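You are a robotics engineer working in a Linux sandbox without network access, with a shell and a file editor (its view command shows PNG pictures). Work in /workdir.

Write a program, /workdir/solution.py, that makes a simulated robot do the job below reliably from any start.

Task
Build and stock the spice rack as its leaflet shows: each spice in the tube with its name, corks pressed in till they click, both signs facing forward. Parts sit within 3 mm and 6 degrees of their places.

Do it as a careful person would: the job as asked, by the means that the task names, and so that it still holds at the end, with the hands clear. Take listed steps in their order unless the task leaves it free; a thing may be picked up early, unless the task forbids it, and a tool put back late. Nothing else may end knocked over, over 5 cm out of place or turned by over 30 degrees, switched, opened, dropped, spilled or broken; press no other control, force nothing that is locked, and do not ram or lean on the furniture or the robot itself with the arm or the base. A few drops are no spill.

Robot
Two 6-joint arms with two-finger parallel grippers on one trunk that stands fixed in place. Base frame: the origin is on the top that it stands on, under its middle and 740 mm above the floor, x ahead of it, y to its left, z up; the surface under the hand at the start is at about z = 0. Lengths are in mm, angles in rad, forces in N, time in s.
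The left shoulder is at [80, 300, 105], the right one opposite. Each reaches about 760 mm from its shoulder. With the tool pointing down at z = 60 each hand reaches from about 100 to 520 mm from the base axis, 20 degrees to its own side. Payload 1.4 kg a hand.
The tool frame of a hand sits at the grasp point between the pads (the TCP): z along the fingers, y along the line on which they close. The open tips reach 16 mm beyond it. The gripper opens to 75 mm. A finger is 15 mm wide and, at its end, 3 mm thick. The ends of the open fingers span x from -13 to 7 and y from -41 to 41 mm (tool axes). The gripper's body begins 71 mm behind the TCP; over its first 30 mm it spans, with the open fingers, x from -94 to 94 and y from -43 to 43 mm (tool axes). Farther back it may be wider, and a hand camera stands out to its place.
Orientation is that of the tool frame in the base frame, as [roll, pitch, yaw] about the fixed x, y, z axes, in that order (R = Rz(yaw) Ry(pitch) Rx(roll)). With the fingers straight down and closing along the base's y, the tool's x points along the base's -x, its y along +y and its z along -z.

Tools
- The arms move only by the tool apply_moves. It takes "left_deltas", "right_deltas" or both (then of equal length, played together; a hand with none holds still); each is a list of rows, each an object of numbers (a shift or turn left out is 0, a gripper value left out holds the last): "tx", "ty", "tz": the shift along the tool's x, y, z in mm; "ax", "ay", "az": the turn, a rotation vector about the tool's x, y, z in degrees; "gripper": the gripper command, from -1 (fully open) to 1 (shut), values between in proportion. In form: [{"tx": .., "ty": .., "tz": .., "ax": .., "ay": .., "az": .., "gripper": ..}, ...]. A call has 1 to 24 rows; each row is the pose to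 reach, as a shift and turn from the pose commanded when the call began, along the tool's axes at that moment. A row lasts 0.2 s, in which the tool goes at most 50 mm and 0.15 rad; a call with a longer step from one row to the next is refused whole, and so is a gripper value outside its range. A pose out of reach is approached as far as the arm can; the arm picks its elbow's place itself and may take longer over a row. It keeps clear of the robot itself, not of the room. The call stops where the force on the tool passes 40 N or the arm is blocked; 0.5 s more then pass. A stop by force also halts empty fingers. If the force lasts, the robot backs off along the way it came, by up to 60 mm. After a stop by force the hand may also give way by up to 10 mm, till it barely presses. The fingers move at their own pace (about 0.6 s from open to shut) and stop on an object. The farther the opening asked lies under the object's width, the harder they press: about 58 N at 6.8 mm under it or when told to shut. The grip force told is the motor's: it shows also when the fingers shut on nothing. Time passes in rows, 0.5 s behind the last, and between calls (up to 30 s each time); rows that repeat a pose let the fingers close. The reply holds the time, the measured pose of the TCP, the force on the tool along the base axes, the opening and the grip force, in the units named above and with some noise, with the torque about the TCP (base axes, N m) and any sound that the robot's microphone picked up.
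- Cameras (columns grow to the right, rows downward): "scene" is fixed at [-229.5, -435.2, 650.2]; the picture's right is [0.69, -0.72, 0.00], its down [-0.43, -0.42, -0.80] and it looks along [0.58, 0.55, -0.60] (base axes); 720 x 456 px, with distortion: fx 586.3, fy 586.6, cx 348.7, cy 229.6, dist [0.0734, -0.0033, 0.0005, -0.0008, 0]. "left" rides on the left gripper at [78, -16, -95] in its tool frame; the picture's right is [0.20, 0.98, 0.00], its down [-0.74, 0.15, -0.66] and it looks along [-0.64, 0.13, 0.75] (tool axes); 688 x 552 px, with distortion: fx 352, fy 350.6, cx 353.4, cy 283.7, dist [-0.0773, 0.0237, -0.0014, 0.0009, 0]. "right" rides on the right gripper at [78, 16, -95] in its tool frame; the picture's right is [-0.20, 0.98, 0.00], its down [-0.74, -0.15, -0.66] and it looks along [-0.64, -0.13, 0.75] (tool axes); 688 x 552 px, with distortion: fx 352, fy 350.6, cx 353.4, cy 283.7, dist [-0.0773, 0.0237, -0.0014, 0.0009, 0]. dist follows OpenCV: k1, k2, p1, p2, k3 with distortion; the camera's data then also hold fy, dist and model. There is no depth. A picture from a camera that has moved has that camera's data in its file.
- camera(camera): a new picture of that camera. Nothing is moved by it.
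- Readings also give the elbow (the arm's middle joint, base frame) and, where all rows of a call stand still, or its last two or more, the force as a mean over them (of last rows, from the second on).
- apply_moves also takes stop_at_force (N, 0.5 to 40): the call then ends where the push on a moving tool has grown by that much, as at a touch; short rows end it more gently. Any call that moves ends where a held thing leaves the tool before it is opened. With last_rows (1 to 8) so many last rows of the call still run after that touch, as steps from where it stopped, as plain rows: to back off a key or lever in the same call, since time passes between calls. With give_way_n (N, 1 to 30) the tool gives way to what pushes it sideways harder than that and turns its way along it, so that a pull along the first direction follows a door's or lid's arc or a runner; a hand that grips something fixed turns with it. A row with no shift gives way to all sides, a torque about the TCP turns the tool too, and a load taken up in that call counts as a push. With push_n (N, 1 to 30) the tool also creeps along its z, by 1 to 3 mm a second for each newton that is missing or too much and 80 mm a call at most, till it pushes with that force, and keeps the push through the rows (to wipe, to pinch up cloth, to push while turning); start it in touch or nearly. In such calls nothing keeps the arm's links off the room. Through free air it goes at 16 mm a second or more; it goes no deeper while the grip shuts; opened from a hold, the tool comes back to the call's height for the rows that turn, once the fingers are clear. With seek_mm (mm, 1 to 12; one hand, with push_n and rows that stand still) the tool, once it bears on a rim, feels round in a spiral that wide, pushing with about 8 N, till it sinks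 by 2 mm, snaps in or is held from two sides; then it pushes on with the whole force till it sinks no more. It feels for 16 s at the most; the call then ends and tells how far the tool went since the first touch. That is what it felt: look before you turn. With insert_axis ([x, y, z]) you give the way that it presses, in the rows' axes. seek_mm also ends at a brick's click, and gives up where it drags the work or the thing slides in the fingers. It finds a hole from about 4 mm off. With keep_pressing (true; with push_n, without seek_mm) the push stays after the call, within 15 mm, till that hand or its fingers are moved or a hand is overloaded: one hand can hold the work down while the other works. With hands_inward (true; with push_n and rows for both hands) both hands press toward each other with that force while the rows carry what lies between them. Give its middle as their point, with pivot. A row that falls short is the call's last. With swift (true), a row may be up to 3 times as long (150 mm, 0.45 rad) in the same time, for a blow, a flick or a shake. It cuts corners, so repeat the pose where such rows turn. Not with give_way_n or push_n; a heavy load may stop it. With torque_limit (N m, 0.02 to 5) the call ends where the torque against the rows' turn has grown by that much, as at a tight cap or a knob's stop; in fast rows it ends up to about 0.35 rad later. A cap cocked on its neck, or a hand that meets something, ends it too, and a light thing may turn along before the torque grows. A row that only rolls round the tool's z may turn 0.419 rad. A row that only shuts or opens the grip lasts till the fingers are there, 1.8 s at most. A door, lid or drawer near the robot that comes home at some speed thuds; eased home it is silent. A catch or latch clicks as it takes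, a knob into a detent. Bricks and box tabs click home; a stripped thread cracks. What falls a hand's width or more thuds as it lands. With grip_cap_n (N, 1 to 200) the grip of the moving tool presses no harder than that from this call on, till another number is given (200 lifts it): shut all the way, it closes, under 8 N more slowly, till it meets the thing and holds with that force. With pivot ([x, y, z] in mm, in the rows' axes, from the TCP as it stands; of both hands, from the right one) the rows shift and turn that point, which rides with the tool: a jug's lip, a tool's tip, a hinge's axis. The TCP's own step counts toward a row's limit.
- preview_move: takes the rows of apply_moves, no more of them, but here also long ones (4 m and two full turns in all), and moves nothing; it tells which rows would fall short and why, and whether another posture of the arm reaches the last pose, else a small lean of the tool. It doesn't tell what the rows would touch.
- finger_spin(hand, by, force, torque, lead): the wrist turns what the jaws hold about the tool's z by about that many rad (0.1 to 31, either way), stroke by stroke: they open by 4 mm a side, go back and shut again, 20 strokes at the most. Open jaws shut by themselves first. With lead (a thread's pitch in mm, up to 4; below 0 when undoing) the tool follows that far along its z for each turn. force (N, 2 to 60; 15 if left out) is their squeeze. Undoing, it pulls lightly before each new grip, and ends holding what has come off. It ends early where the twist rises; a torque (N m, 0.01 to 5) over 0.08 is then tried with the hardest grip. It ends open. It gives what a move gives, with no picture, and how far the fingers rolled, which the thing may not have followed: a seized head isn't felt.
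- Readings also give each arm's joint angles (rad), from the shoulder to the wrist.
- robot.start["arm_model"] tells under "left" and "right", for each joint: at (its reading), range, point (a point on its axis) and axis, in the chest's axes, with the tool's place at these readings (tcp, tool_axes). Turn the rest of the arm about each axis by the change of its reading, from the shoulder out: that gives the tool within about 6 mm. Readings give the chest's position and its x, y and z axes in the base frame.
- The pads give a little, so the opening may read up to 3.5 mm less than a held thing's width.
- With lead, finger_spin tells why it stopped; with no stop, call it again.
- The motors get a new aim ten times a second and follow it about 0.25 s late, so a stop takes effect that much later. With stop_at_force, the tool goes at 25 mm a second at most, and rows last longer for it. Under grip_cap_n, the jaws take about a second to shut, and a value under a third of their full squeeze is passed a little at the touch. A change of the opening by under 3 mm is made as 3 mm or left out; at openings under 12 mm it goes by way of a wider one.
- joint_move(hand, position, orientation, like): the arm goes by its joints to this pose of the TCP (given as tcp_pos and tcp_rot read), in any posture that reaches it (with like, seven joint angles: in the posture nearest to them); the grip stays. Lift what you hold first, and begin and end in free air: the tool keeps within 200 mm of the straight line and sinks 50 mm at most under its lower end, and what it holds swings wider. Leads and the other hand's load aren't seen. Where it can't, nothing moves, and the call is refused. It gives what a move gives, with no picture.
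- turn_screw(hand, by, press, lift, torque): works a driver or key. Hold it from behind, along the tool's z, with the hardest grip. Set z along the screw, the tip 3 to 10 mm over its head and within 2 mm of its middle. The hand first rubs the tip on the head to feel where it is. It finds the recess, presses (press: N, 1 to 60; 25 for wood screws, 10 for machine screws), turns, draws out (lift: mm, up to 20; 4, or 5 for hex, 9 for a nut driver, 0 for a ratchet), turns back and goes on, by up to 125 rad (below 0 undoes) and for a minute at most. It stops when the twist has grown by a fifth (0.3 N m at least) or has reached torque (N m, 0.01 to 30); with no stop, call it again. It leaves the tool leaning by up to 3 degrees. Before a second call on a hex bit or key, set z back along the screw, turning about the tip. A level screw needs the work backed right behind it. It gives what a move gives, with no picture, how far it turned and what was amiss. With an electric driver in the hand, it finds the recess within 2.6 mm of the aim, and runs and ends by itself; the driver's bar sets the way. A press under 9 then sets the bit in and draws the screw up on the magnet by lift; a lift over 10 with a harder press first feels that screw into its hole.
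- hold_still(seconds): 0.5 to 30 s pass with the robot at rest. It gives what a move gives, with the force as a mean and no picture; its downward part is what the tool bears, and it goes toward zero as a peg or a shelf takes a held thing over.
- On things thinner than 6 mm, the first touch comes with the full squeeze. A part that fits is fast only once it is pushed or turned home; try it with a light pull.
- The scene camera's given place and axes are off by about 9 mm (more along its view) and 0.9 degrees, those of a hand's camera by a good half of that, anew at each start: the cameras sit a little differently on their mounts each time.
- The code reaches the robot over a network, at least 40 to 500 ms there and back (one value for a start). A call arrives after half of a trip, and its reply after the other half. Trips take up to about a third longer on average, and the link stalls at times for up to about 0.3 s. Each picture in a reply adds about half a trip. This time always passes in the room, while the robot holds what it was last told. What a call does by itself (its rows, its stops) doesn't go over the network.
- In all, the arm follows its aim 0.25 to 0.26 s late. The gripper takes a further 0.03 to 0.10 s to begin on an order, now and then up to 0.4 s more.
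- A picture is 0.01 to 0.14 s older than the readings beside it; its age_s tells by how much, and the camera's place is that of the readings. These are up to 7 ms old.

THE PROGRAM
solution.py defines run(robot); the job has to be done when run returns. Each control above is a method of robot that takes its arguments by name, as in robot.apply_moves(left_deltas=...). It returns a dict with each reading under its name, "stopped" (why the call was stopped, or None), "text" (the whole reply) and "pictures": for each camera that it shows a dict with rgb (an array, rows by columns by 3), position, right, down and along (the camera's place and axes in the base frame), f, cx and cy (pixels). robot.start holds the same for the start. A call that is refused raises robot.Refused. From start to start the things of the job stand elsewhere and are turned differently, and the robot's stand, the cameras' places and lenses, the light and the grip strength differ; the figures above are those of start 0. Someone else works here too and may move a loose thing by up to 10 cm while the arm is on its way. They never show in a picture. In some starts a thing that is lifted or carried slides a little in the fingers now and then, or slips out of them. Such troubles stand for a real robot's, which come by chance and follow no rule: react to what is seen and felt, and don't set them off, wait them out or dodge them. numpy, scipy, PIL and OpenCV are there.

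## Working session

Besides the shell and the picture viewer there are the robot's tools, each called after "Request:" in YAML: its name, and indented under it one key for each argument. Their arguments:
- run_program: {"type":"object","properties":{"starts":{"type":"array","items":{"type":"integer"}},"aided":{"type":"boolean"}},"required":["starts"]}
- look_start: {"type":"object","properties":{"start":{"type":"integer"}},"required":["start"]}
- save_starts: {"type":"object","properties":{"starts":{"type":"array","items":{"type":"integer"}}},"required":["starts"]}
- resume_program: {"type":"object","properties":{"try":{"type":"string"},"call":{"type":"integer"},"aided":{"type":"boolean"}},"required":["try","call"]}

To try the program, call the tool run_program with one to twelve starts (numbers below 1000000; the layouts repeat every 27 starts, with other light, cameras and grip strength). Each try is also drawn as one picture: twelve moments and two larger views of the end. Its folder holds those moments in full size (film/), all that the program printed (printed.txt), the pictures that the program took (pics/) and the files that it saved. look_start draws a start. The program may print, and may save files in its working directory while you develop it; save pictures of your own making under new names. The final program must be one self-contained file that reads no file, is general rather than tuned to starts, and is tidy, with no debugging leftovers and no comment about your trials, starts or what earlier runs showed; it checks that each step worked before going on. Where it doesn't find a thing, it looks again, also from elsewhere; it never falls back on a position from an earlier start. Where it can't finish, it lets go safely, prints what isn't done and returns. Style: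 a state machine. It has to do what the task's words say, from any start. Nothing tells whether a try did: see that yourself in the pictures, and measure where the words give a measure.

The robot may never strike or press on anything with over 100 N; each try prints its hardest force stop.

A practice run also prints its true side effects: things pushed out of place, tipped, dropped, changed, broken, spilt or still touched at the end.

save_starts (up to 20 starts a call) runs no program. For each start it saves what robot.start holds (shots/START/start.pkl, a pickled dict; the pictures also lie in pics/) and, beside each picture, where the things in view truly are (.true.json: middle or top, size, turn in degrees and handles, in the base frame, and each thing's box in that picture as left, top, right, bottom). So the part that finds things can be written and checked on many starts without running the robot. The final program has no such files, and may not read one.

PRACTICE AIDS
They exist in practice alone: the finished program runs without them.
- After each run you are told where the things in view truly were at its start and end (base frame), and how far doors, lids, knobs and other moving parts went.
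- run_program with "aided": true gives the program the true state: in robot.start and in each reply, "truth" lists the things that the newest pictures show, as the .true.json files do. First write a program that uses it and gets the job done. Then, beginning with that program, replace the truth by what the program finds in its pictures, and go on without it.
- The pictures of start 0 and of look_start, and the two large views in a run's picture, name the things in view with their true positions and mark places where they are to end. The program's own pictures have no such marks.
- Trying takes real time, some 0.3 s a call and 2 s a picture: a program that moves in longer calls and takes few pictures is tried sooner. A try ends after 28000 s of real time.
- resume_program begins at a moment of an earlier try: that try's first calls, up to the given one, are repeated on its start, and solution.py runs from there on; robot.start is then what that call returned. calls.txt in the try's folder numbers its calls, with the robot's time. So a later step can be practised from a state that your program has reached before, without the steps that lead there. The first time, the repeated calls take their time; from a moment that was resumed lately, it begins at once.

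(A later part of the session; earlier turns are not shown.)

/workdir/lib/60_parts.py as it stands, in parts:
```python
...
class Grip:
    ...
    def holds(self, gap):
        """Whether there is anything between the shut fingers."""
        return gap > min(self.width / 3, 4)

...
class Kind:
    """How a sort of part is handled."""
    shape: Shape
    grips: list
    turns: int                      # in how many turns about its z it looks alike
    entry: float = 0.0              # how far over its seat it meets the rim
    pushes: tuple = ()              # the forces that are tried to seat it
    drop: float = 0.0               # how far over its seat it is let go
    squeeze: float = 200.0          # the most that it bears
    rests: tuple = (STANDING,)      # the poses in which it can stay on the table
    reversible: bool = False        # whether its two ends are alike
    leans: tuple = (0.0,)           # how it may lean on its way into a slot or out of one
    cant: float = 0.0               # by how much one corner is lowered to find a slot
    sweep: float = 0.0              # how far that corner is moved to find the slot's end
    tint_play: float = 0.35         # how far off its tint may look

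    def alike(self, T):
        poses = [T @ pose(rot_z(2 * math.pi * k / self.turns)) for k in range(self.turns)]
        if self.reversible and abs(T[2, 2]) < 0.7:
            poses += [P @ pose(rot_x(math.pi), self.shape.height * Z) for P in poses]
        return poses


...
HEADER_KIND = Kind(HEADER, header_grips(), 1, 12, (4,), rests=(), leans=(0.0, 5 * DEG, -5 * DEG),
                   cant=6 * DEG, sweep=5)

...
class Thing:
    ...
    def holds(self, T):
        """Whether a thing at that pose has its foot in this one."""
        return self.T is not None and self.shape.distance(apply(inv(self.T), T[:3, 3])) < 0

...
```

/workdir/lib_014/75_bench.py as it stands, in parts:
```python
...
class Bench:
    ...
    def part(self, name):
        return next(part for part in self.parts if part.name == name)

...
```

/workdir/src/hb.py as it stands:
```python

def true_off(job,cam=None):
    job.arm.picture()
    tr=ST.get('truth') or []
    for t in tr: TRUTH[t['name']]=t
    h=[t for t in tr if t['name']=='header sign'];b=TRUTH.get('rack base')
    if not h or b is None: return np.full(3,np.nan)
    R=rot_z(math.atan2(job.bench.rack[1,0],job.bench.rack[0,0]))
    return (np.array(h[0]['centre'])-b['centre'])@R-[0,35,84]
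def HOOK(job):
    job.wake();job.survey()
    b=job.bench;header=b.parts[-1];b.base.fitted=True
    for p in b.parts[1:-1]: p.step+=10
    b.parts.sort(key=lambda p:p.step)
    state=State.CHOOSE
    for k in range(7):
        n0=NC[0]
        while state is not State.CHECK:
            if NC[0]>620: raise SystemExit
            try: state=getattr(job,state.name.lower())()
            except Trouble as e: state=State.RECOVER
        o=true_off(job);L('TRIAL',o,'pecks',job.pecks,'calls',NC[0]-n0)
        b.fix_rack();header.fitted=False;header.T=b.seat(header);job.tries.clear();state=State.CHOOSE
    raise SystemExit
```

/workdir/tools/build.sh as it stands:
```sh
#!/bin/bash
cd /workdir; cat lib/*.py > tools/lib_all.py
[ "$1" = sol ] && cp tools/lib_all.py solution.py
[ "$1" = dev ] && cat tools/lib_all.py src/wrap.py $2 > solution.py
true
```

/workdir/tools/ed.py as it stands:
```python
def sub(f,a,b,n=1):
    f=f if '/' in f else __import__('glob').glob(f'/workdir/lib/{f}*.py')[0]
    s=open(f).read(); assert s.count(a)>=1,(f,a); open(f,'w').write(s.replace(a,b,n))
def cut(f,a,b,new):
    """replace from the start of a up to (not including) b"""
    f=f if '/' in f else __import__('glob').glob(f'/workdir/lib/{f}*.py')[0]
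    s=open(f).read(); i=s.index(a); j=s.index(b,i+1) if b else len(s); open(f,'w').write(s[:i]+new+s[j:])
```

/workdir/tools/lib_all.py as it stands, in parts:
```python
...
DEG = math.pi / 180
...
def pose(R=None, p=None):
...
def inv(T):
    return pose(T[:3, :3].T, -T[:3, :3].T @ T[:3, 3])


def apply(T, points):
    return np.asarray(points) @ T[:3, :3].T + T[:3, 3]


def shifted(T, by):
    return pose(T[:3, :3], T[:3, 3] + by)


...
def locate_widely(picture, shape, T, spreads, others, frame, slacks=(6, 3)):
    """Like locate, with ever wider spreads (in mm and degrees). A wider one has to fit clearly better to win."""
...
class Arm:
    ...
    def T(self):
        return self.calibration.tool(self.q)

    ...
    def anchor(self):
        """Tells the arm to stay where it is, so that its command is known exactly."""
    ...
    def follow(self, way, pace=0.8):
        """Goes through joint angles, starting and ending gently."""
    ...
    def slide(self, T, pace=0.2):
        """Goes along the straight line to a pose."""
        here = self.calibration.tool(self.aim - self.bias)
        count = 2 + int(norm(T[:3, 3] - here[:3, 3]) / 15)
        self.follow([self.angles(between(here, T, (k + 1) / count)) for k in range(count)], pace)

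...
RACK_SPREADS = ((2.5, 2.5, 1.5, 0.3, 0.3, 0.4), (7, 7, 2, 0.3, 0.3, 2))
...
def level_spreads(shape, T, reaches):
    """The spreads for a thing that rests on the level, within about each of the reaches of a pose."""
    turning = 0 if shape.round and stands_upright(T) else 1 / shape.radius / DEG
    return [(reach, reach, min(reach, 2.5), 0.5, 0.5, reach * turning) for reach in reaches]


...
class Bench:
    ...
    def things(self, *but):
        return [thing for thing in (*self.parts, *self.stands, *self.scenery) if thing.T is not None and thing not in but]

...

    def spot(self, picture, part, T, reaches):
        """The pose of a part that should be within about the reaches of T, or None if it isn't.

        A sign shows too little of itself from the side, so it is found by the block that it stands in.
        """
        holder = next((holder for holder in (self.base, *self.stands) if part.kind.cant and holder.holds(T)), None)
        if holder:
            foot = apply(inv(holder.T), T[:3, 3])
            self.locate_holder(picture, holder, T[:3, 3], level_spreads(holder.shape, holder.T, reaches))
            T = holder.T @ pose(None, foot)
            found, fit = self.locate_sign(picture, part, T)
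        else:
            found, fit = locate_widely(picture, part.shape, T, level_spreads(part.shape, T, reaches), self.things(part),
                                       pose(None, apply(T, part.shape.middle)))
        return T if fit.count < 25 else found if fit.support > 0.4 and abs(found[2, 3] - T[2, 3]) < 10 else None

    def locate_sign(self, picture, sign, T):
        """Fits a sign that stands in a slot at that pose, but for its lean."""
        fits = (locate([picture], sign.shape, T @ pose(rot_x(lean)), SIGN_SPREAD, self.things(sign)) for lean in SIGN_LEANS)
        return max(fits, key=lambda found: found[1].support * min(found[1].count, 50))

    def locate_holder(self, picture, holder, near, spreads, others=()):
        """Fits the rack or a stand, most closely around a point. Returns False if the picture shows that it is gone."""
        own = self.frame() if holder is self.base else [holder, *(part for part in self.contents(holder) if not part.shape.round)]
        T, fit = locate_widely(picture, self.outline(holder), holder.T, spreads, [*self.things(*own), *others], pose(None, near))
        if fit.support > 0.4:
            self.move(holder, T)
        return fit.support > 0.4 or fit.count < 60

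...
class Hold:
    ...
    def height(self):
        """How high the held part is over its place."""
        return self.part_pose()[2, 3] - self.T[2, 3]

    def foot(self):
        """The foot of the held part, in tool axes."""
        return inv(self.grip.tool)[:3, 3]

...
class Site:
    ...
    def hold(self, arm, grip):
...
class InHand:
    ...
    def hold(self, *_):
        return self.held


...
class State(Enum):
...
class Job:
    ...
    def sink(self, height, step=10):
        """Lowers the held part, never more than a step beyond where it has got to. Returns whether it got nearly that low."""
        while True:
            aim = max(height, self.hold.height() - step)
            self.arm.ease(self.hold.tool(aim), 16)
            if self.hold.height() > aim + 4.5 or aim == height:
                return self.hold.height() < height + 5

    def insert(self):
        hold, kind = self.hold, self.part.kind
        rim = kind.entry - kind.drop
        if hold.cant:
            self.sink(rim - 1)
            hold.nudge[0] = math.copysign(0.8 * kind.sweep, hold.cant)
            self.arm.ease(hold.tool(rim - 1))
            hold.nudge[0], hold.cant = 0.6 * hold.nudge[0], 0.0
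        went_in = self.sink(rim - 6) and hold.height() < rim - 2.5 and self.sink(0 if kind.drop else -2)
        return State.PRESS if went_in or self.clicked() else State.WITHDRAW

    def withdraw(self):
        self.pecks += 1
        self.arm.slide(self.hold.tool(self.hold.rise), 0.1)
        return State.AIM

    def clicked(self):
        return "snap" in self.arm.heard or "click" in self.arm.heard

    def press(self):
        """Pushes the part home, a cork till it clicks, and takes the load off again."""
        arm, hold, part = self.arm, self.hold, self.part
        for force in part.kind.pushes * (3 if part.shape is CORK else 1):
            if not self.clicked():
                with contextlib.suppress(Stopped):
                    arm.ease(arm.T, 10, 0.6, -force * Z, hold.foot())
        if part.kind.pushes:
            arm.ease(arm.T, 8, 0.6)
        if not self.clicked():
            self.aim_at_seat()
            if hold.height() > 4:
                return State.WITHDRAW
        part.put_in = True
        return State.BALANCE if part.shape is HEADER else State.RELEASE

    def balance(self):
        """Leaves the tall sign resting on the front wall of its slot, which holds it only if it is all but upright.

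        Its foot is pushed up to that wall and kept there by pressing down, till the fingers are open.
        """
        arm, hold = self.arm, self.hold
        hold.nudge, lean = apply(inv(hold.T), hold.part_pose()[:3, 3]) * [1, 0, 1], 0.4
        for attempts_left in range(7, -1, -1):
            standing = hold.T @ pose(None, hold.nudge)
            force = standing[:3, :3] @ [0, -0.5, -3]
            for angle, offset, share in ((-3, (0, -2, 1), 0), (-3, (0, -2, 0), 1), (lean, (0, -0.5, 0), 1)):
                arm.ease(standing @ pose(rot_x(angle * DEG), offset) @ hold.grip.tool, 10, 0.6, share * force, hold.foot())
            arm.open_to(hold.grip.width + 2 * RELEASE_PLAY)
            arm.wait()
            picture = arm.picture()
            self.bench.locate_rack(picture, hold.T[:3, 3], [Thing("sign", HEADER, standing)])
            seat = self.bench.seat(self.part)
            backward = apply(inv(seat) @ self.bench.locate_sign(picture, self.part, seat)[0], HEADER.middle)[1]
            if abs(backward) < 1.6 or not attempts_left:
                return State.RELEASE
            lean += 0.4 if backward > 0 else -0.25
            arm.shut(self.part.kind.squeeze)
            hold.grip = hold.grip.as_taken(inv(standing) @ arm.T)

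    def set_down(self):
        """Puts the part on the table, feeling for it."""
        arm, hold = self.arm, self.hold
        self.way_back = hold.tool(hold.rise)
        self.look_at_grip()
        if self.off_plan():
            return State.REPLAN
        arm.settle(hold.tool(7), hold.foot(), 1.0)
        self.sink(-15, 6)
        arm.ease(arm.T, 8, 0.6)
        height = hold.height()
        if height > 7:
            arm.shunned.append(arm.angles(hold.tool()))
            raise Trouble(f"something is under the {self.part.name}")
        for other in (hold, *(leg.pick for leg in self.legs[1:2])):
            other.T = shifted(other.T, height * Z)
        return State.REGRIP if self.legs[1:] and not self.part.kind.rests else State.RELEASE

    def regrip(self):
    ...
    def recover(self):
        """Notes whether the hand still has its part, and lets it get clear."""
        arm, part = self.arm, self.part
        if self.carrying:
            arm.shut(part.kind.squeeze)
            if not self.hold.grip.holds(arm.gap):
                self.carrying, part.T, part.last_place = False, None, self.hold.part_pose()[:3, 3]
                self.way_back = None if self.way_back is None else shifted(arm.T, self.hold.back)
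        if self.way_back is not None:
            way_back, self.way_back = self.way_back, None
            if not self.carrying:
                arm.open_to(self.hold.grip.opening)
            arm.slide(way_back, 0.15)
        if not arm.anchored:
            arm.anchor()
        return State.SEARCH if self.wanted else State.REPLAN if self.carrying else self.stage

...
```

View /workdir/view/a.png

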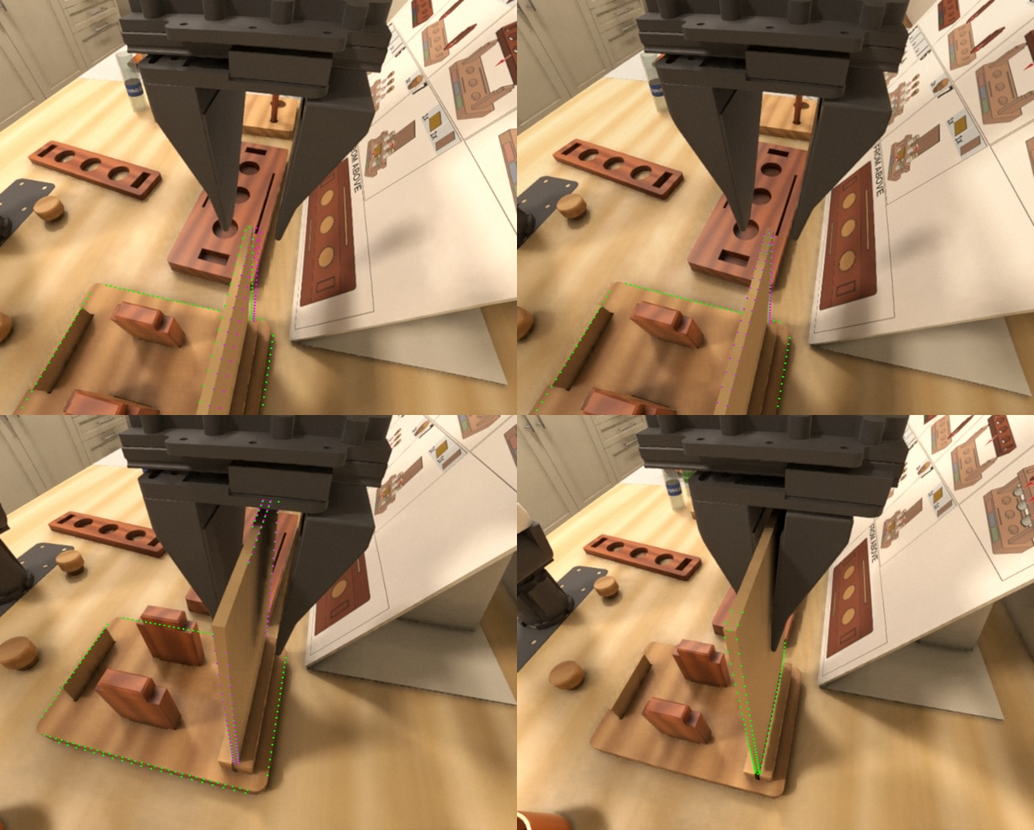

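```bash
cd /workdir && cat > /tmp/e7.py <<'EOF'
from ed import *
cut('75','    def spot(self','    def locate_sign','''    def spot(self, picture, part, T, reaches):
        """The pose of a part that should be within about the reaches of T, or None if it isn't."""
        for holder in (self.base, *self.stands) if part.kind.cant else ():
            if holder.holds(T):
                return self.spot_sign(picture, part, holder, apply(inv(holder.T), T[:3, 3]))
        found, fit = locate_widely(picture, part.shape, T, level_spreads(part.shape, T, reaches), self.things(part),
                                   pose(None, apply(T, part.shape.middle)))
        return T if fit.count < 25 else found if fit.support > 0.4 and abs(found[2, 3] - T[2, 3]) < 10 else None

    def spot_sign(self, picture, sign, holder, foot):
        """A sign shows too little of itself from the side, so it is found by the block that it stands in."""
        held = self.locate_holder(picture, holder, apply(holder.T, foot), RACK_SPREADS[:1])
        upright = holder.T @ pose(None, foot)
        found, fit = self.locate_sign(picture, sign, upright)
        return found if fit.count >= 25 and fit.support > 0.45 else upright if held else None

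''')
sub('60','''    tint_play: float = 0.35 ''','''    doubt: float = 4.0              # how far over its seat it may seem to be when it is home
    tint_play: float = 0.35 ''')
sub('60',"cant=6 * DEG, sweep=5)","cant=6 * DEG, sweep=5, doubt=6)")
cut('90','''        went_in =''','    def withdraw','''        if self.sink(rim - 6) and hold.height() < rim - 2.5:
            self.sink(0 if kind.drop else -2)
        return State.PRESS if hold.height() < kind.doubt + 1 or self.clicked() else State.WITHDRAW

''')
sub('90',"if hold.height() > 4:","if hold.height() > part.kind.doubt:")
sub('90',"force = standing[:3, :3] @ [0, -0.5, -3]","force = standing[:3, :3] @ [0, -0.3, -3]")
sub('90','''share * force, hold.foot())
''','''share * force, hold.foot())
            arm.follow([arm.q])
''')
sub('90','''        for other in (hold, *(leg.pick for leg in self.legs[1:2])):
            other.T = shifted(other.T, height * Z)
        return State.REGRIP if self.legs[1:] and not self.part.kind.rests else State.RELEASE
''','''        if self.legs[1:] and not self.part.kind.rests:
            return State.REGRIP
        for other in (hold, *(leg.pick for leg in self.legs[1:2])):
            other.T = shifted(other.T, height * Z)
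        return State.RELEASE
''')
sub('90','''        arm, part = self.arm, self.part
        if self.carrying:
            arm.shut''','''        arm, part = self.arm, self.part
        if not arm.anchored:
            arm.anchor()
        if self.carrying:
            arm.shut''')
sub('90','''            arm.slide(way_back, 0.15)
        if not arm.anchored:
            arm.anchor()
''','''            arm.slide(way_back, 0.15)
''')
EOF
tools/py /tmp/e7.py; grep -n "entry=" lib/60_parts.py | cut -c1-140; sed -i 's/for p in b.parts\[1:-1\]: p.step+=10/b.parts.insert(1,b.parts.pop())/; /b.parts.sort/d; s/range(7)/range(6)/' src/hb.py; sed -n 12,20p src/hb.py
```

```text
121:    return rolling_kind(shape, grips, floor + 9, entry=101, drop=104 - floor, reversible=True)
136:                         entry=72, pushes=(5,), tint_play=0.55)
138:                         entry=10.5, pushes=(12, 20, 26, 32), tint_play=0.2)
    b=job.bench;header=b.parts[-1];b.base.fitted=True
    b.parts.insert(1,b.parts.pop())
    state=State.CHOOSE
    for k in range(6):
        n0=NC[0]
        while state is not State.CHECK:
            if NC[0]>620: raise SystemExit
            try: state=getattr(job,state.name.lower())()
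            except Trouble as e: state=State.RECOVER
```

```bash
cd /workdir && tools/build.sh dev && python -c "
import ast;ast.parse(open('solution.py').read())"
```

```text
(no output)
```

Request:
run_program:
  starts: [63,77,73,80,65,61,70,74,59,57,69,72]
  aided: true

```text
start 63: the program ran to its end; ended at 3841 s after 1101 calls; force stops 0; side effects: vanilla tube is still touched; picture: runs/024_start63/film.png
truly, at the start (base frame, mm): rack base middle [369.0, 267.0, 11.0], turned -110.0 degrees; top rail middle [172.0, 273.0, 6.0], turned 76.0 degrees; rack upright middle [377.0, 93.0, 42.0], turned -90.0 degrees; rack upright middle [377.0, 37.0, 42.0], turned -90.0 degrees; red-labelled tube middle [141.0, 440.0, 53.0], turned 54.0 degrees; long cinnamon bark middle [427.0, 449.0, 45.0], turned -90.0 degrees; blue-labelled tube middle [150.0, 555.0, 53.0], turned 76.0 degrees; vanilla pod bundle middle [337.0, 449.0, 47.0], turned -90.0 degrees; green-labelled tube middle [519.0, 503.0, 53.0], turned 178.0 degrees; lemongrass stalk middle [247.0, 449.0, 47.0], turned -90.0 degrees; header sign middle [451.0, 65.0, 90.0], turned -90.0 degrees; price sign middle [310.0, 65.0, 23.0], turned -90.0 degrees; cork stopper middle [160.0, -84.0, 13.0], turned -132.0 degrees; cork stopper middle [181.0, 51.0, 13.0], turned -75.0 degrees; cork stopper middle [249.0, -9.0, 13.0], turned 178.0 degrees; walnut mill box middle [402.0, -310.0, 67.0], turned -90.0 degrees
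truly, at the end (base frame, mm): rack base middle [369.0, 267.0, 11.0], turned -110.0 degrees; top rail middle [359.0, 238.0, 61.0], turned 70.0 degrees; rack upright middle [340.0, 186.0, 47.0], turned -110.0 degrees; rack upright middle [400.0, 351.0, 46.0], turned -110.0 degrees; red-labelled tube middle [281.0, 599.0, 53.0], turned 4.0 degrees; long cinnamon bark middle [427.0, 449.0, 45.0], turned -90.0 degrees; blue-labelled tube middle [370.0, 273.0, 112.0], turned -3.0 degrees; vanilla pod bundle middle [337.0, 449.0, 47.0], turned -90.0 degrees; green-labelled tube middle [519.0, 503.0, 53.0], turned 178.0 degrees; header sign middle [450.0, 65.0, 90.0], turned -90.0 degrees; price sign middle [310.0, 65.0, 23.0], turned -90.0 degrees; cork stopper middle [160.0, -84.0, 13.0], turned -132.0 degrees; cork stopper middle [181.0, 51.0, 13.0], turned -75.0 degrees; cork stopper middle [249.0, -9.0, 13.0], turned 178.0 degrees; rack leaflet middle [608.0, 244.0, 133.0], turned -93.0 degrees; card stand middle [382.0, 65.0, 20.0], turned -90.0 degrees
cork of the green tube: found
left upright: in place
right upright: in place
REACH: the left arm didn't get through: it fell short
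top rail: found
top rail: not found
top rail: found
AIM: the top rail doesn't go in
AIM: the top rail doesn't go in
top rail: in place
AIM: the rack isn't where it was
rack base: found
ABORT dev limit

start 77: the program ran to its end; ended at 2374 s after 786 calls; force stops 0; side effects: none; picture: runs/024_start77/film.png
truly, at the start (base frame, mm): rack base middle [398.0, 364.0, 11.0], turned -94.0 degrees; top rail middle [156.0, 431.0, 6.0], turned 3.0 degrees; rack upright middle [363.0, 186.0, 42.0], turned -100.0 degrees; rack upright middle [354.0, 131.0, 42.0], turned -100.0 degrees; red-labelled tube middle [112.0, 498.0, 53.0], turned -172.0 degrees; long cinnamon bark middle [427.0, 549.0, 45.0], turned -90.0 degrees; blue-labelled tube middle [390.0, 658.0, 53.0], turned -83.0 degrees; vanilla pod bundle middle [337.0, 549.0, 47.0], turned -90.0 degrees; green-labelled tube middle [139.0, 549.0, 53.0], turned -28.0 degrees; lemongrass stalk middle [247.0, 549.0, 47.0], turned -90.0 degrees; header sign middle [431.0, 146.0, 90.0], turned -100.0 degrees; price sign middle [292.0, 170.0, 23.0], turned -100.0 degrees; cork stopper middle [221.0, 215.0, 13.0], turned 61.0 degrees; cork stopper middle [517.0, 109.0, 13.0], turned -15.0 degrees; cork stopper middle [190.0, 367.0, 13.0], turned -165.0 degrees; steel crank middle [367.0, -381.0, 9.0], turned -90.0 degrees
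truly, at the end (base frame, mm): rack base middle [398.0, 364.0, 11.0], turned -94.0 degrees; top rail middle [399.0, 364.0, 76.0], turned 86.0 degrees; rack upright middle [392.0, 274.0, 46.0], turned -94.0 degrees; rack upright middle [405.0, 453.0, 46.0], turned -94.0 degrees; red-labelled tube middle [402.0, 415.0, 63.0], turned 168.0 degrees; long cinnamon bark middle [402.0, 415.0, 54.0], turned -109.0 degrees; blue-labelled tube middle [398.0, 363.0, 63.0], turned -117.0 degrees; vanilla pod bundle middle [397.0, 363.0, 56.0], turned -122.0 degrees; green-labelled tube middle [394.0, 312.0, 63.0], turned -110.0 degrees; lemongrass stalk middle [396.0, 308.0, 56.0], turned -171.0 degrees; header sign middle [432.0, 361.0, 95.0], turned -94.0 degrees; price sign middle [364.0, 365.0, 28.0], turned -94.0 degrees; cork stopper middle [398.0, 363.0, 117.0], turned 103.0 degrees; cork stopper middle [402.0, 415.0, 117.0], turned 11.0 degrees; cork stopper middle [394.0, 312.0, 117.0], turned -167.0 degrees; filling stand middle [337.0, 580.0, 9.0], turned -90.0 degrees
left upright: in place
right upright: in place
top rail: in place
red tube: in place
blue tube: in place
green tube: in place
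cinnamon: in place
vanilla: in place
lemongrass: in place
cork of the red tube: in place
cork of the blue tube: in place
AIM: something is in the left arm's way
AIM: something is in the left arm's way
AIM: something is in the left arm's way
cork of the green tube: in place
price sign: in place
CHECK: the header sign isn't in its place
header sign: found
INSPECT: the price sign isn't in its place
price sign: found
price sign: not found
price sign: found
price sign: not found
price sign: not found
price sign: not found
price sign: found
GRASP: the fingers missed the price sign
price sign: found
GRASP: the fingers missed the price sign
Not done: price sign

start 73: the program ran to its end; ended at 2761 s after 822 calls; force stops 0; side effects: none; picture: runs/024_start73/film.png
truly, at the start (base frame, mm): rack base middle [387.0, 83.0, 11.0], turned 82.0 degrees; top rail middle [256.0, 76.0, 6.0], turned -87.0 degrees; rack upright middle [326.0, -95.0, 42.0], turned -96.0 degrees; rack upright middle [320.0, -151.0, 42.0], turned -96.0 degrees; red-labelled tube middle [351.0, 353.0, 53.0], turned -7.0 degrees; long cinnamon bark middle [427.0, 249.0, 45.0], turned -90.0 degrees; blue-labelled tube middle [118.0, 130.0, 53.0], turned 66.0 degrees; vanilla pod bundle middle [337.0, 249.0, 47.0], turned -90.0 degrees; green-labelled tube middle [179.0, 68.0, 53.0], turned 142.0 degrees; lemongrass stalk middle [247.0, 249.0, 47.0], turned -90.0 degrees; header sign middle [396.0, -131.0, 90.0], turned -96.0 degrees; price sign middle [256.0, -116.0, 23.0], turned -96.0 degrees; cork stopper middle [119.0, 56.0, 13.0], turned -20.0 degrees; cork stopper middle [152.0, -69.0, 13.0], turned -133.0 degrees; cork stopper middle [20.0, -95.0, 13.0], turned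 -89.0 degrees; iron bridge middle [410.0, -315.0, 27.0], turned -90.0 degrees
truly, at the end (base frame, mm): rack base middle [387.0, 81.0, 11.0], turned -98.0 degrees; top rail middle [388.0, 81.0, 76.0], turned -98.0 degrees; rack upright middle [400.0, 170.0, 46.0], turned -98.0 degrees; rack upright middle [375.0, -8.0, 46.0], turned -98.0 degrees; red-labelled tube middle [395.0, 133.0, 63.0], turned -46.0 degrees; long cinnamon bark middle [395.0, 135.0, 54.0], turned -98.0 degrees; blue-labelled tube middle [387.0, 81.0, 63.0], turned 60.0 degrees; vanilla pod bundle middle [388.0, 81.0, 56.0], turned -112.0 degrees; green-labelled tube middle [380.0, 30.0, 63.0], turned 163.0 degrees; lemongrass stalk middle [378.0, 32.0, 56.0], turned -157.0 degrees; header sign middle [420.0, 76.0, 95.0], turned -98.0 degrees; price sign middle [352.0, 86.0, 28.0], turned -98.0 degrees; cork stopper middle [387.0, 81.0, 117.0], turned -12.0 degrees; cork stopper middle [395.0, 133.0, 117.0], turned -96.0 degrees; cork stopper middle [380.0, 29.0, 117.0], turned 173.0 degrees; napkin middle [128.0, 517.0, 17.0], its own corners [[145.0, 559.0, 1.0], [205.0, 531.0, 13.0], [173.0, 482.0, 10.0], [17.0, 543.0, 1.0]], 30% lying open
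SET_DOWN: something is in the left arm's way
SET_DOWN: something is in the left arm's way
SET_DOWN: something is in the left arm's way
SET_DOWN: something is in the left arm's way
rack base: found
left upright: in place
right upright: in place
top rail: in place
red tube: in place
blue tube: in place
green tube: in place
cinnamon: in place
vanilla: in place
lemongrass: in place
cork of the red tube: in place
cork of the blue tube: in place
cork of the green tube: in place
price sign: in place
CHECK: the header sign isn't in its place
header sign: in place
The spice rack is built and stocked.

start 80: the program ran to its end; ended at 1922 s after 584 calls; force stops 0; side effects: none; picture: runs/024_start80/film.png
truly, at the start (base frame, mm): rack base middle [393.0, 93.0, 11.0], turned -104.0 degrees; top rail middle [173.0, 97.0, 6.0], turned -92.0 degrees; rack upright middle [311.0, -100.0, 42.0], turned -75.0 degrees; rack upright middle [325.0, -154.0, 42.0], turned -75.0 degrees; red-labelled tube middle [397.0, 362.0, 53.0], turned 30.0 degrees; long cinnamon bark middle [427.0, 249.0, 45.0], turned -90.0 degrees; blue-labelled tube middle [260.0, 98.0, 53.0], turned 95.0 degrees; vanilla pod bundle middle [337.0, 249.0, 47.0], turned -90.0 degrees; green-labelled tube middle [302.0, 363.0, 53.0], turned -6.0 degrees; lemongrass stalk middle [247.0, 249.0, 47.0], turned -90.0 degrees; header sign middle [389.0, -108.0, 90.0], turned -75.0 degrees; price sign middle [253.0, -145.0, 23.0], turned -75.0 degrees; cork stopper middle [84.0, 50.0, 13.0], turned 156.0 degrees; cork stopper middle [508.0, -192.0, 13.0], turned -106.0 degrees; cork stopper middle [236.0, 40.0, 13.0], turned 30.0 degrees; iron bridge middle [410.0, -315.0, 27.0],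 turned -90.0 degrees
truly, at the end (base frame, mm): rack base middle [393.0, 92.0, 11.0], turned -104.0 degrees; top rail middle [392.0, 92.0, 76.0], turned -104.0 degrees; rack upright middle [413.0, 180.0, 46.0], turned -104.0 degrees; rack upright middle [371.0, 5.0, 46.0], turned -104.0 degrees; red-labelled tube middle [405.0, 143.0, 63.0], turned -15.0 degrees; long cinnamon bark middle [404.0, 146.0, 54.0], turned -106.0 degrees; blue-labelled tube middle [392.0, 93.0, 63.0], turned 111.0 degrees; vanilla pod bundle middle [388.0, 94.0, 56.0], turned -103.0 degrees; green-labelled tube middle [380.0, 42.0, 63.0], turned -58.0 degrees; lemongrass stalk middle [376.0, 41.0, 56.0], turned -170.0 degrees; header sign middle [425.0, 85.0, 95.0], turned -104.0 degrees; price sign middle [359.0, 101.0, 28.0], turned -103.0 degrees; cork stopper middle [392.0, 93.0, 117.0], turned 173.0 degrees; cork stopper middle [405.0, 143.0, 117.0], turned 1.0 degrees; cork stopper middle [380.0, 42.0, 117.0], turned 15.0 degrees; napkin middle [128.0, 517.0, 17.0], its own corners [[145.0, 559.0, 1.0], [205.0, 531.0, 13.0], [173.0, 482.0, 10.0], [17.0, 543.0, 1.0]], 30% lying open
left upright: in place
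right upright: in place
top rail: in place
red tube: in place
blue tube: in place
green tube: in place
cinnamon: in place
vanilla: in place
lemongrass: in place
cork of the red tube: in place
cork of the blue tube: in place
cork of the green tube: in place
price sign: in place
header sign: in place
The spice rack is built and stocked.

start 65: the program ran to its end; ended at 1659 s after 548 calls; force stops 0; side effects: none; picture: runs/024_start65/film.png
truly, at the start (base frame, mm): rack base middle [415.0, 267.0, 11.0], turned -94.0 degrees; top rail middle [287.0, 293.0, 6.0], turned -88.0 degrees; rack upright middle [361.0, 93.0, 42.0], turned -89.0 degrees; rack upright middle [362.0, 37.0, 42.0], turned -89.0 degrees; red-labelled tube middle [503.0, 556.0, 53.0], turned -6.0 degrees; long cinnamon bark middle [427.0, 449.0, 45.0], turned -90.0 degrees; blue-labelled tube middle [109.0, 491.0, 53.0], turned -167.0 degrees; vanilla pod bundle middle [337.0, 449.0, 47.0], turned -90.0 degrees; green-labelled tube middle [221.0, 364.0, 53.0], turned 92.0 degrees; lemongrass stalk middle [247.0, 449.0, 47.0], turned -90.0 degrees; header sign middle [435.0, 67.0, 90.0], turned -89.0 degrees; price sign middle [294.0, 64.0, 23.0], turned -89.0 degrees; cork stopper middle [222.0, 28.0, 13.0], turned -83.0 degrees; cork stopper middle [110.0, -22.0, 13.0], turned -31.0 degrees; cork stopper middle [206.0, 209.0, 13.0], turned 18.0 degrees; walnut mill box middle [402.0, -310.0, 67.0], turned -90.0 degrees
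truly, at the end (base frame, mm): rack base middle [415.0, 267.0, 11.0], turned -94.0 degrees; top rail middle [415.0, 267.0, 76.0], turned 86.0 degrees; rack upright middle [409.0, 177.0, 46.0], turned -94.0 degrees; rack upright middle [422.0, 357.0, 46.0], turned -94.0 degrees; red-labelled tube middle [420.0, 319.0, 63.0], turned -25.0 degrees; long cinnamon bark middle [419.0, 317.0, 54.0], turned -109.0 degrees; blue-labelled tube middle [416.0, 266.0, 63.0], turned 158.0 degrees; vanilla pod bundle middle [416.0, 266.0, 56.0], turned -124.0 degrees; green-labelled tube middle [412.0, 215.0, 63.0], turned 29.0 degrees; lemongrass stalk middle [407.0, 215.0, 56.0], turned -148.0 degrees; header sign middle [448.0, 264.0, 95.0], turned -94.0 degrees; price sign middle [381.0, 269.0, 28.0], turned -94.0 degrees; cork stopper middle [416.0, 266.0, 117.0], turned -27.0 degrees; cork stopper middle [412.0, 215.0, 117.0], turned -4.0 degrees; cork stopper middle [420.0, 319.0, 117.0], turned 0.0 degrees; filling stand middle [337.0, 480.0, 9.0], turned -90.0 degrees
left upright: in place
right upright: in place
top rail: in place
red tube: in place
blue tube: in place
green tube: in place
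cinnamon: in place
vanilla: in place
lemongrass: in place
cork of the red tube: in place
cork of the blue tube: in place
cork of the green tube: in place
price sign: in place
header sign: in place
The spice rack is built and stocked.

start 61: the program ran to its end; ended at 2232 s after 743 calls; force stops 0; side effects: none; picture: runs/024_start61/film.png
truly, at the start (base frame, mm): rack base middle [371.0, 58.0, 11.0], turned -87.0 degrees; top rail middle [245.0, 56.0, 6.0], turned -92.0 degrees; rack upright middle [349.0, -125.0, 42.0], turned -84.0 degrees; rack upright middle [355.0, -181.0, 42.0], turned -84.0 degrees; red-labelled tube middle [180.0, 321.0, 53.0], turned -113.0 degrees; long cinnamon bark middle [438.0, 244.0, 45.0], turned -89.0 degrees; blue-labelled tube middle [436.0, 304.0, 58.0], turned -89.0 degrees; vanilla pod bundle middle [348.0, 241.0, 47.0], turned -89.0 degrees; green-labelled tube middle [353.0, 363.0, 53.0], turned -53.0 degrees; lemongrass stalk middle [258.0, 239.0, 47.0], turned -89.0 degrees; header sign middle [425.0, -145.0, 90.0], turned -84.0 degrees; price sign middle [286.0, -160.0, 23.0], turned -84.0 degrees; cork stopper middle [492.0, -188.0, 13.0], turned 93.0 degrees; cork stopper middle [148.0, 139.0, 13.0], turned 58.0 degrees; cork stopper middle [152.0, -31.0, 13.0], turned 57.0 degrees; iron bridge middle [410.0, -315.0, 27.0], turned -90.0 degrees
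truly, at the end (base frame, mm): rack base middle [371.0, 57.0, 11.0], turned -87.0 degrees; top rail middle [372.0, 57.0, 76.0], turned -87.0 degrees; rack upright middle [367.0, 147.0, 46.0], turned -87.0 degrees; rack upright middle [377.0, -32.0, 46.0], turned -87.0 degrees; red-labelled tube middle [369.0, 110.0, 63.0], turned 174.0 degrees; long cinnamon bark middle [368.0, 109.0, 54.0], turned -102.0 degrees; blue-labelled tube middle [372.0, 58.0, 63.0], turned -132.0 degrees; vanilla pod bundle middle [372.0, 57.0, 56.0], turned -117.0 degrees; green-labelled tube middle [374.0, 6.0, 63.0], turned -114.0 degrees; lemongrass stalk middle [372.0, 7.0, 56.0], turned -147.0 degrees; header sign middle [408.0, 59.0, 95.0], turned -87.0 degrees; price sign middle [337.0, 55.0, 28.0], turned -87.0 degrees; cork stopper middle [374.0, 6.0, 117.0], turned 126.0 degrees; cork stopper middle [369.0, 110.0, 117.0], turned 121.0 degrees; cork stopper middle [372.0, 58.0, 117.0], turned 75.0 degrees; napkin middle [128.0, 517.0, 17.0], its own corners [[145.0, 559.0, 1.0], [205.0, 531.0, 13.0], [173.0, 482.0, 10.0], [17.0, 543.0, 1.0]], 30% lying open
cork of the green tube: found
left upright: in place
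right upright: in place
top rail: in place
red tube: in place
blue tube: in place
green tube: in place
cinnamon: in place
vanilla: in place
lemongrass: in place
cork of the red tube: in place
cork of the blue tube: in place
cork of the green tube: in place
price sign: in place
CHECK: the header sign isn't in its place
header sign: in place
The spice rack is built and stocked.

start 70: the program ran to its end; ended at 1841 s after 660 calls; force stops 0; side effects: none; picture: runs/024_start70/film.png
truly, at the start (base frame, mm): rack base middle [358.0, 416.0, 11.0], turned -93.0 degrees; top rail middle [130.0, 438.0, 6.0], turned 170.0 degrees; rack upright middle [327.0, 243.0, 42.0], turned -90.0 degrees; rack upright middle [327.0, 187.0, 42.0], turned -90.0 degrees; red-labelled tube middle [214.0, 709.0, 53.0], turned -53.0 degrees; long cinnamon bark middle [377.0, 599.0, 45.0], turned -90.0 degrees; blue-labelled tube middle [120.0, 609.0, 53.0], turned 42.0 degrees; vanilla pod bundle middle [287.0, 599.0, 47.0], turned -90.0 degrees; green-labelled tube middle [125.0, 673.0, 53.0], turned -178.0 degrees; lemongrass stalk middle [197.0, 599.0, 47.0], turned -90.0 degrees; header sign middle [401.0, 215.0, 90.0], turned -90.0 degrees; price sign middle [260.0, 215.0, 23.0], turned -90.0 degrees; cork stopper middle [116.0, 100.0, 13.0], turned 14.0 degrees; cork stopper middle [132.0, 349.0, 13.0], turned 50.0 degrees; ring burr middle [397.0, -295.0, 10.0], turned -55.0 degrees; steel crank middle [317.0, -331.0, 9.0], turned -90.0 degrees
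truly, at the end (base frame, mm): rack base middle [362.0, 416.0, 11.0], turned -93.0 degrees; top rail middle [362.0, 416.0, 76.0], turned -93.0 degrees; rack upright middle [358.0, 327.0, 46.0], turned -93.0 degrees; rack upright middle [367.0, 507.0, 46.0], turned -93.0 degrees; red-labelled tube middle [364.0, 468.0, 63.0], turned -102.0 degrees; long cinnamon bark middle [364.0, 466.0, 54.0], turned -102.0 degrees; blue-labelled tube middle [362.0, 416.0, 63.0], turned 0.0 degrees; vanilla pod bundle middle [360.0, 417.0, 56.0], turned -138.0 degrees; green-labelled tube middle [359.0, 364.0, 63.0], turned 118.0 degrees; lemongrass stalk middle [358.0, 364.0, 56.0], turned -136.0 degrees; price sign middle [260.0, 215.0, 23.0], turned -90.0 degrees; cork stopper middle [359.0, 364.0, 117.0], turned -135.0 degrees; cork stopper middle [362.0, 416.0, 117.0], turned 177.0 degrees; cork stopper middle [132.0, 349.0, 13.0], turned 50.0 degrees; filling stand middle [287.0, 630.0, 9.0], turned -90.0 degrees; card stand middle [332.0, 215.0, 20.0], turned -90.0 degrees
left upright: in place
right upright: in place
top rail: in place
red tube: in place
blue tube: in place
green tube: in place
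cinnamon: in place
vanilla: in place
lemongrass: in place
GRASP: the left arm didn't get through: it fell short
cork of the blue tube: in place
cork of the green tube: in place
GRASP: the left arm didn't get through: stopped in row 9 (left hand): the arm was blocked (forearm on something outside); the commanded pose is now the measured one
cork of the red tube: found
cork of the red tube: not found
cork of the red tube: not found
cork of the red tube: not found
cork of the red tube: not found
cork of the red tube: not found
cork of the red tube: found
REACH: the cork of the red tube isn't where it was
cork of the red tube: found
REACH: the cork of the red tube isn't where it was
Not done: cork of the red tube, price sign, header sign

start 74: the program ran to its end; ended at 1830 s after 577 calls; force stops 0; side effects: none; picture: runs/024_start74/film.png
truly, at the start (base frame, mm): rack base middle [377.0, 279.0, 11.0], turned -86.0 degrees; top rail middle [250.0, 290.0, 6.0], turned -96.0 degrees; rack upright middle [365.0, 106.0, 42.0], turned -97.0 degrees; rack upright middle [358.0, 51.0, 42.0], turned -97.0 degrees; red-labelled tube middle [365.0, 560.0, 53.0], turned 8.0 degrees; long cinnamon bark middle [427.0, 449.0, 45.0], turned -90.0 degrees; blue-labelled tube middle [139.0, 495.0, 53.0], turned -12.0 degrees; vanilla pod bundle middle [337.0, 449.0, 47.0], turned -90.0 degrees; green-labelled tube middle [175.0, 435.0, 53.0], turned 106.0 degrees; lemongrass stalk middle [247.0, 449.0, 47.0], turned -90.0 degrees; header sign middle [435.0, 69.0, 90.0], turned -97.0 degrees; price sign middle [295.0, 87.0, 23.0], turned -97.0 degrees; cork stopper middle [353.0, -46.0, 13.0], turned -149.0 degrees; cork stopper middle [544.0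, 1.0, 13.0], turned -1.0 degrees; cork stopper middle [130.0, 190.0, 13.0], turned -52.0 degrees; walnut mill box middle [402.0, -310.0, 67.0], turned -90.0 degrees
truly, at the end (base frame, mm): rack base middle [377.0, 279.0, 11.0], turned -86.0 degrees; top rail middle [376.0, 280.0, 76.0], turned 94.0 degrees; rack upright middle [382.0, 189.0, 46.0], turned -86.0 degrees; rack upright middle [370.0, 369.0, 46.0], turned -86.0 degrees; red-labelled tube middle [373.0, 331.0, 63.0], turned -32.0 degrees; long cinnamon bark middle [372.0, 331.0, 54.0], turned -114.0 degrees; blue-labelled tube middle [377.0, 279.0, 63.0], turned -112.0 degrees; vanilla pod bundle middle [375.0, 279.0, 56.0], turned -116.0 degrees; green-labelled tube middle [380.0, 228.0, 63.0], turned 7.0 degrees; lemongrass stalk middle [376.0, 229.0, 56.0], turned -160.0 degrees; header sign middle [409.0, 280.0, 95.0], turned -86.0 degrees; price sign middle [342.0, 276.0, 28.0], turned -86.0 degrees; cork stopper middle [373.0, 331.0, 117.0], turned -115.0 degrees; cork stopper middle [380.0, 228.0, 117.0], turned 6.0 degrees; cork stopper middle [377.0, 279.0, 117.0], turned -76.0 degrees; filling stand middle [337.0, 480.0, 9.0], turned -90.0 degrees
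cork of the green tube: found
left upright: in place
right upright: in place
top rail: in place
red tube: in place
blue tube: in place
green tube: in place
cinnamon: in place
vanilla: in place
lemongrass: in place
cork of the red tube: in place
cork of the blue tube: in place
cork of the green tube: in place
price sign: in place
GRASP: the header sign has been moved
REACH: the header sign has been moved
REACH: the header sign has been moved
header sign: in place
The spice rack is built and stocked.

start 59: the program ran to its end; ended at 1749 s after 527 calls; force stops 0; side effects: rack price is still touched; picture: runs/024_start59/film.png
truly, at the start (base frame, mm): rack base middle [338.0, 380.0, 11.0], turned -91.0 degrees; top rail middle [232.0, 340.0, 6.0], turned 80.0 degrees; rack upright middle [377.0, 193.0, 42.0], turned -90.0 degrees; rack upright middle [377.0, 137.0, 42.0], turned -90.0 degrees; red-labelled tube middle [95.0, 509.0, 53.0], turned -3.0 degrees; long cinnamon bark middle [427.0, 549.0, 45.0], turned -90.0 degrees; blue-labelled tube middle [397.0, 661.0, 53.0], turned 9.0 degrees; vanilla pod bundle middle [337.0, 549.0, 47.0], turned -90.0 degrees; green-labelled tube middle [312.0, 660.0, 53.0], turned 62.0 degrees; lemongrass stalk middle [247.0, 549.0, 47.0], turned -90.0 degrees; header sign middle [451.0, 165.0, 90.0], turned -90.0 degrees; price sign middle [310.0, 165.0, 23.0], turned -90.0 degrees; cork stopper middle [147.0, 444.0, 13.0], turned -149.0 degrees; cork stopper middle [208.0, 16.0, 13.0], turned -16.0 degrees; steel crank middle [367.0, -381.0, 9.0], turned -90.0 degrees; walnut mill box middle [402.0, -210.0, 67.0], turned -90.0 degrees
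truly, at the end (base frame, mm): rack base middle [338.0, 380.0, 11.0], turned -91.0 degrees; top rail middle [338.0, 380.0, 76.0], turned 89.0 degrees; rack upright middle [336.0, 290.0, 46.0], turned -91.0 degrees; rack upright middle [340.0, 470.0, 46.0], turned -91.0 degrees; red-labelled tube middle [340.0, 432.0, 63.0], turned -79.0 degrees; long cinnamon bark middle [340.0, 431.0, 54.0], turned -76.0 degrees; blue-labelled tube middle [339.0, 380.0, 63.0], turned -22.0 degrees; vanilla pod bundle middle [338.0, 379.0, 56.0], turned -121.0 degrees; green-labelled tube middle [338.0, 328.0, 63.0], turned 1.0 degrees; lemongrass stalk middle [335.0, 328.0, 56.0], turned -136.0 degrees; header sign middle [450.0, 165.0, 90.0], turned -90.0 degrees; price sign middle [309.0, 165.0, 44.0], turned -90.0 degrees; cork stopper middle [339.0, 380.0, 117.0], turned -38.0 degrees; cork stopper middle [340.0, 432.0, 117.0], turned 150.0 degrees; cork stopper middle [338.0, 328.0, 117.0], turned 87.0 degrees; card stand middle [382.0, 165.0, 20.0], turned -90.0 degrees
left upright: in place
right upright: in place
top rail: in place
red tube: in place
blue tube: in place
green tube: in place
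cinnamon: in place
vanilla: in place
lemongrass: in place
cork of the red tube: in place
GRASP: the cork of the blue tube isn't where it was
cork of the blue tube: found
cork of the green tube: in place
cork of the blue tube: in place
CARRY: the left arm has no free way
CARRY: the left arm has no free way
CARRY: the left arm has no free way
CARRY: the left arm has no free way
CARRY: the left arm has no free way
CARRY: the left arm has no free way
CARRY: the left arm has no free way
CARRY: the left arm has no free way
CARRY: the left arm has no free way
CARRY: the left arm has no free way
ABORT dev limit

start 57: the program ran to its end; ended at 2020 s after 589 calls; force stops 0; side effects: none; picture: runs/024_start57/film.png
truly, at the start (base frame, mm): rack base middle [383.0, 358.0, 11.0], turned -99.0 degrees; top rail middle [227.0, 361.0, 6.0], turned -90.0 degrees; rack upright middle [377.0, 193.0, 42.0], turned -90.0 degrees; rack upright middle [377.0, 137.0, 42.0], turned -90.0 degrees; red-labelled tube middle [307.0, 669.0, 53.0], turned -18.0 degrees; long cinnamon bark middle [427.0, 549.0, 45.0], turned -90.0 degrees; blue-labelled tube middle [122.0, 507.0, 53.0], turned -133.0 degrees; vanilla pod bundle middle [337.0, 549.0, 47.0], turned -90.0 degrees; green-labelled tube middle [178.0, 535.0, 53.0], turned -1.0 degrees; lemongrass stalk middle [247.0, 549.0, 47.0], turned -90.0 degrees; header sign middle [451.0, 165.0, 90.0], turned -90.0 degrees; price sign middle [310.0, 165.0, 23.0], turned -90.0 degrees; cork stopper middle [236.0, 202.0, 13.0], turned 108.0 degrees; steel crank middle [367.0, -381.0, 9.0], turned -90.0 degrees; walnut mill box middle [402.0, -210.0, 67.0], turned -90.0 degrees; card stand middle [382.0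, 165.0, 20.0], turned -90.0 degrees
truly, at the end (base frame, mm): rack base middle [383.0, 358.0, 11.0], turned -99.0 degrees; top rail middle [383.0, 358.0, 76.0], turned -99.0 degrees; rack upright middle [369.0, 269.0, 46.0], turned -99.0 degrees; rack upright middle [396.0, 447.0, 46.0], turned -99.0 degrees; red-labelled tube middle [391.0, 410.0, 63.0], turned -57.0 degrees; long cinnamon bark middle [390.0, 410.0, 54.0], turned -98.0 degrees; blue-labelled tube middle [383.0, 359.0, 63.0], turned -156.0 degrees; vanilla pod bundle middle [384.0, 359.0, 56.0], turned -128.0 degrees; green-labelled tube middle [375.0, 307.0, 63.0], turned -55.0 degrees; lemongrass stalk middle [380.0, 304.0, 56.0], turned -143.0 degrees; header sign middle [415.0, 354.0, 95.0], turned -99.0 degrees; price sign middle [348.0, 363.0, 28.0], turned -98.0 degrees; cork stopper middle [391.0, 410.0, 117.0], turned 130.0 degrees; cork stopper middle [383.0, 359.0, 117.0], turned 61.0 degrees; cork stopper middle [375.0, 307.0, 117.0], turned 166.0 degrees; steel crank middle [367.0, -381.0, 9.0], turned -90.0 degrees
cork of the green tube: not found
cork of the green tube: found
left upright: in place
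right upright: in place
top rail: in place
red tube: in place
blue tube: in place
green tube: in place
cinnamon: in place
vanilla: in place
lemongrass: in place
cork of the red tube: in place
cork of the blue tube: in place
cork of the green tube: in place
price sign: in place
header sign: in place
The spice rack is built and stocked.

start 69: the program ran to its end; ended at 1838 s after 541 calls; force stops 0; side effects: none; picture: runs/024_start69/film.png
truly, at the start (base frame, mm): rack base middle [370.0, 62.0, 11.0], turned -88.0 degrees; top rail middle [156.0, 48.0, 6.0], turned -94.0 degrees; rack upright middle [377.0, -107.0, 42.0], turned -90.0 degrees; rack upright middle [377.0, -163.0, 42.0], turned -90.0 degrees; red-labelled tube middle [229.0, 60.0, 53.0], turned -91.0 degrees; long cinnamon bark middle [376.0, 233.0, 45.0], turned -91.0 degrees; blue-labelled tube middle [469.0, 37.0, 53.0], turned 54.0 degrees; vanilla pod bundle middle [286.0, 234.0, 47.0], turned -91.0 degrees; green-labelled tube middle [450.0, 267.0, 53.0], turned 1.0 degrees; lemongrass stalk middle [197.0, 234.0, 47.0], turned -91.0 degrees; header sign middle [451.0, -135.0, 90.0], turned -90.0 degrees; price sign middle [310.0, -135.0, 23.0], turned -90.0 degrees; cork stopper middle [209.0, -124.0, 13.0], turned 26.0 degrees; cork stopper middle [280.0, -23.0, 13.0], turned 168.0 degrees; cork stopper middle [195.0, -257.0, 13.0], turned 19.0 degrees; iron bridge middle [410.0, -315.0, 27.0], turned -90.0 degrees
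truly, at the end (base frame, mm): rack base middle [370.0, 62.0, 11.0], turned -88.0 degrees; top rail middle [369.0, 62.0, 76.0], turned -88.0 degrees; rack upright middle [366.0, 152.0, 46.0], turned -87.0 degrees; rack upright middle [373.0, -28.0, 46.0], turned -88.0 degrees; red-labelled tube middle [368.0, 113.0, 63.0], turned -59.0 degrees; long cinnamon bark middle [368.0, 113.0, 54.0], turned -102.0 degrees; blue-labelled tube middle [370.0, 62.0, 63.0], turned 28.0 degrees; vanilla pod bundle middle [369.0, 63.0, 56.0], turned -132.0 degrees; green-labelled tube middle [371.0, 10.0, 63.0], turned -41.0 degrees; lemongrass stalk middle [370.0, 8.0, 56.0], turned -103.0 degrees; header sign middle [403.0, 63.0, 95.0], turned -87.0 degrees; price sign middle [335.0, 60.0, 28.0], turned -88.0 degrees; cork stopper middle [371.0, 10.0, 117.0], turned 44.0 degrees; cork stopper middle [370.0, 62.0, 117.0], turned -173.0 degrees; cork stopper middle [368.0, 113.0, 117.0], turned 57.0 degrees; napkin middle [128.0, 517.0, 17.0], its own corners [[145.0, 559.0, 1.0], [205.0, 531.0, 13.0], [173.0, 482.0, 10.0], [17.0, 543.0, 1.0]], 30% lying open
left upright: in place
right upright: in place
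top rail: in place
red tube: in place
blue tube: in place
green tube: in place
cinnamon: in place
vanilla: in place
lemongrass: in place
cork of the red tube: in place
cork of the blue tube: in place
cork of the green tube: in place
price sign: in place
header sign: in place
The spice rack is built and stocked.

start 72: the program ran to its end; ended at 2201 s after 721 calls; force stops 0; side effects: none; picture: runs/024_start72/film.png
truly, at the start (base frame, mm): rack base middle [393.0, 361.0, 11.0], turned -93.0 degrees; top rail middle [284.0, 376.0, 6.0], turned -88.0 degrees; rack upright middle [371.0, 187.0, 42.0], turned -95.0 degrees; rack upright middle [366.0, 131.0, 42.0], turned -95.0 degrees; red-labelled tube middle [147.0, 425.0, 53.0], turned -5.0 degrees; long cinnamon bark middle [427.0, 549.0, 45.0], turned -90.0 degrees; blue-labelled tube middle [203.0, 438.0, 53.0], turned 170.0 degrees; vanilla pod bundle middle [337.0, 549.0, 47.0], turned -90.0 degrees; green-labelled tube middle [83.0, 597.0, 53.0], turned -119.0 degrees; lemongrass stalk middle [247.0, 549.0, 47.0], turned -90.0 degrees; header sign middle [442.0, 153.0, 90.0], turned -95.0 degrees; price sign middle [302.0, 165.0, 23.0], turned -95.0 degrees; cork stopper middle [164.0, 555.0, 13.0], turned -160.0 degrees; cork stopper middle [206.0, 280.0, 13.0], turned 160.0 degrees; steel crank middle [367.0, -381.0, 9.0], turned -90.0 degrees; walnut mill box middle [402.0, -210.0, 67.0], turned -90.0 degrees
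truly, at the end (base frame, mm): rack base middle [393.0, 361.0, 11.0], turned -92.0 degrees; top rail middle [394.0, 362.0, 76.0], turned 88.0 degrees; rack upright middle [397.0, 452.0, 46.0], turned -92.0 degrees; rack upright middle [390.0, 272.0, 46.0], turned -92.0 degrees; red-labelled tube middle [395.0, 413.0, 63.0], turned -96.0 degrees; long cinnamon bark middle [396.0, 414.0, 54.0], turned -106.0 degrees; blue-labelled tube middle [393.0, 361.0, 63.0], turned 110.0 degrees; vanilla pod bundle middle [391.0, 360.0, 56.0], turned -120.0 degrees; green-labelled tube middle [391.0, 310.0, 63.0], turned 149.0 degrees; lemongrass stalk middle [388.0, 309.0, 56.0], turned -137.0 degrees; header sign middle [427.0, 359.0, 95.0], turned -93.0 degrees; price sign middle [358.0, 362.0, 28.0], turned -92.0 degrees; cork stopper middle [391.0, 310.0, 117.0], turned -14.0 degrees; cork stopper middle [395.0, 413.0, 117.0], turned -176.0 degrees; cork stopper middle [393.0, 361.0, 117.0], turned -53.0 degrees; filling stand middle [337.0, 580.0, 9.0], turned -90.0 degrees
left upright: in place
right upright: in place
top rail: in place
red tube: in place
blue tube: in place
green tube: in place
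cinnamon: in place
vanilla: in place
lemongrass: in place
cork of the red tube: in place
cork of the blue tube: in place
cork of the green tube: in place
price sign: in place
CHECK: the header sign isn't in its place
header sign: in place
The spice rack is built and stocked.
```

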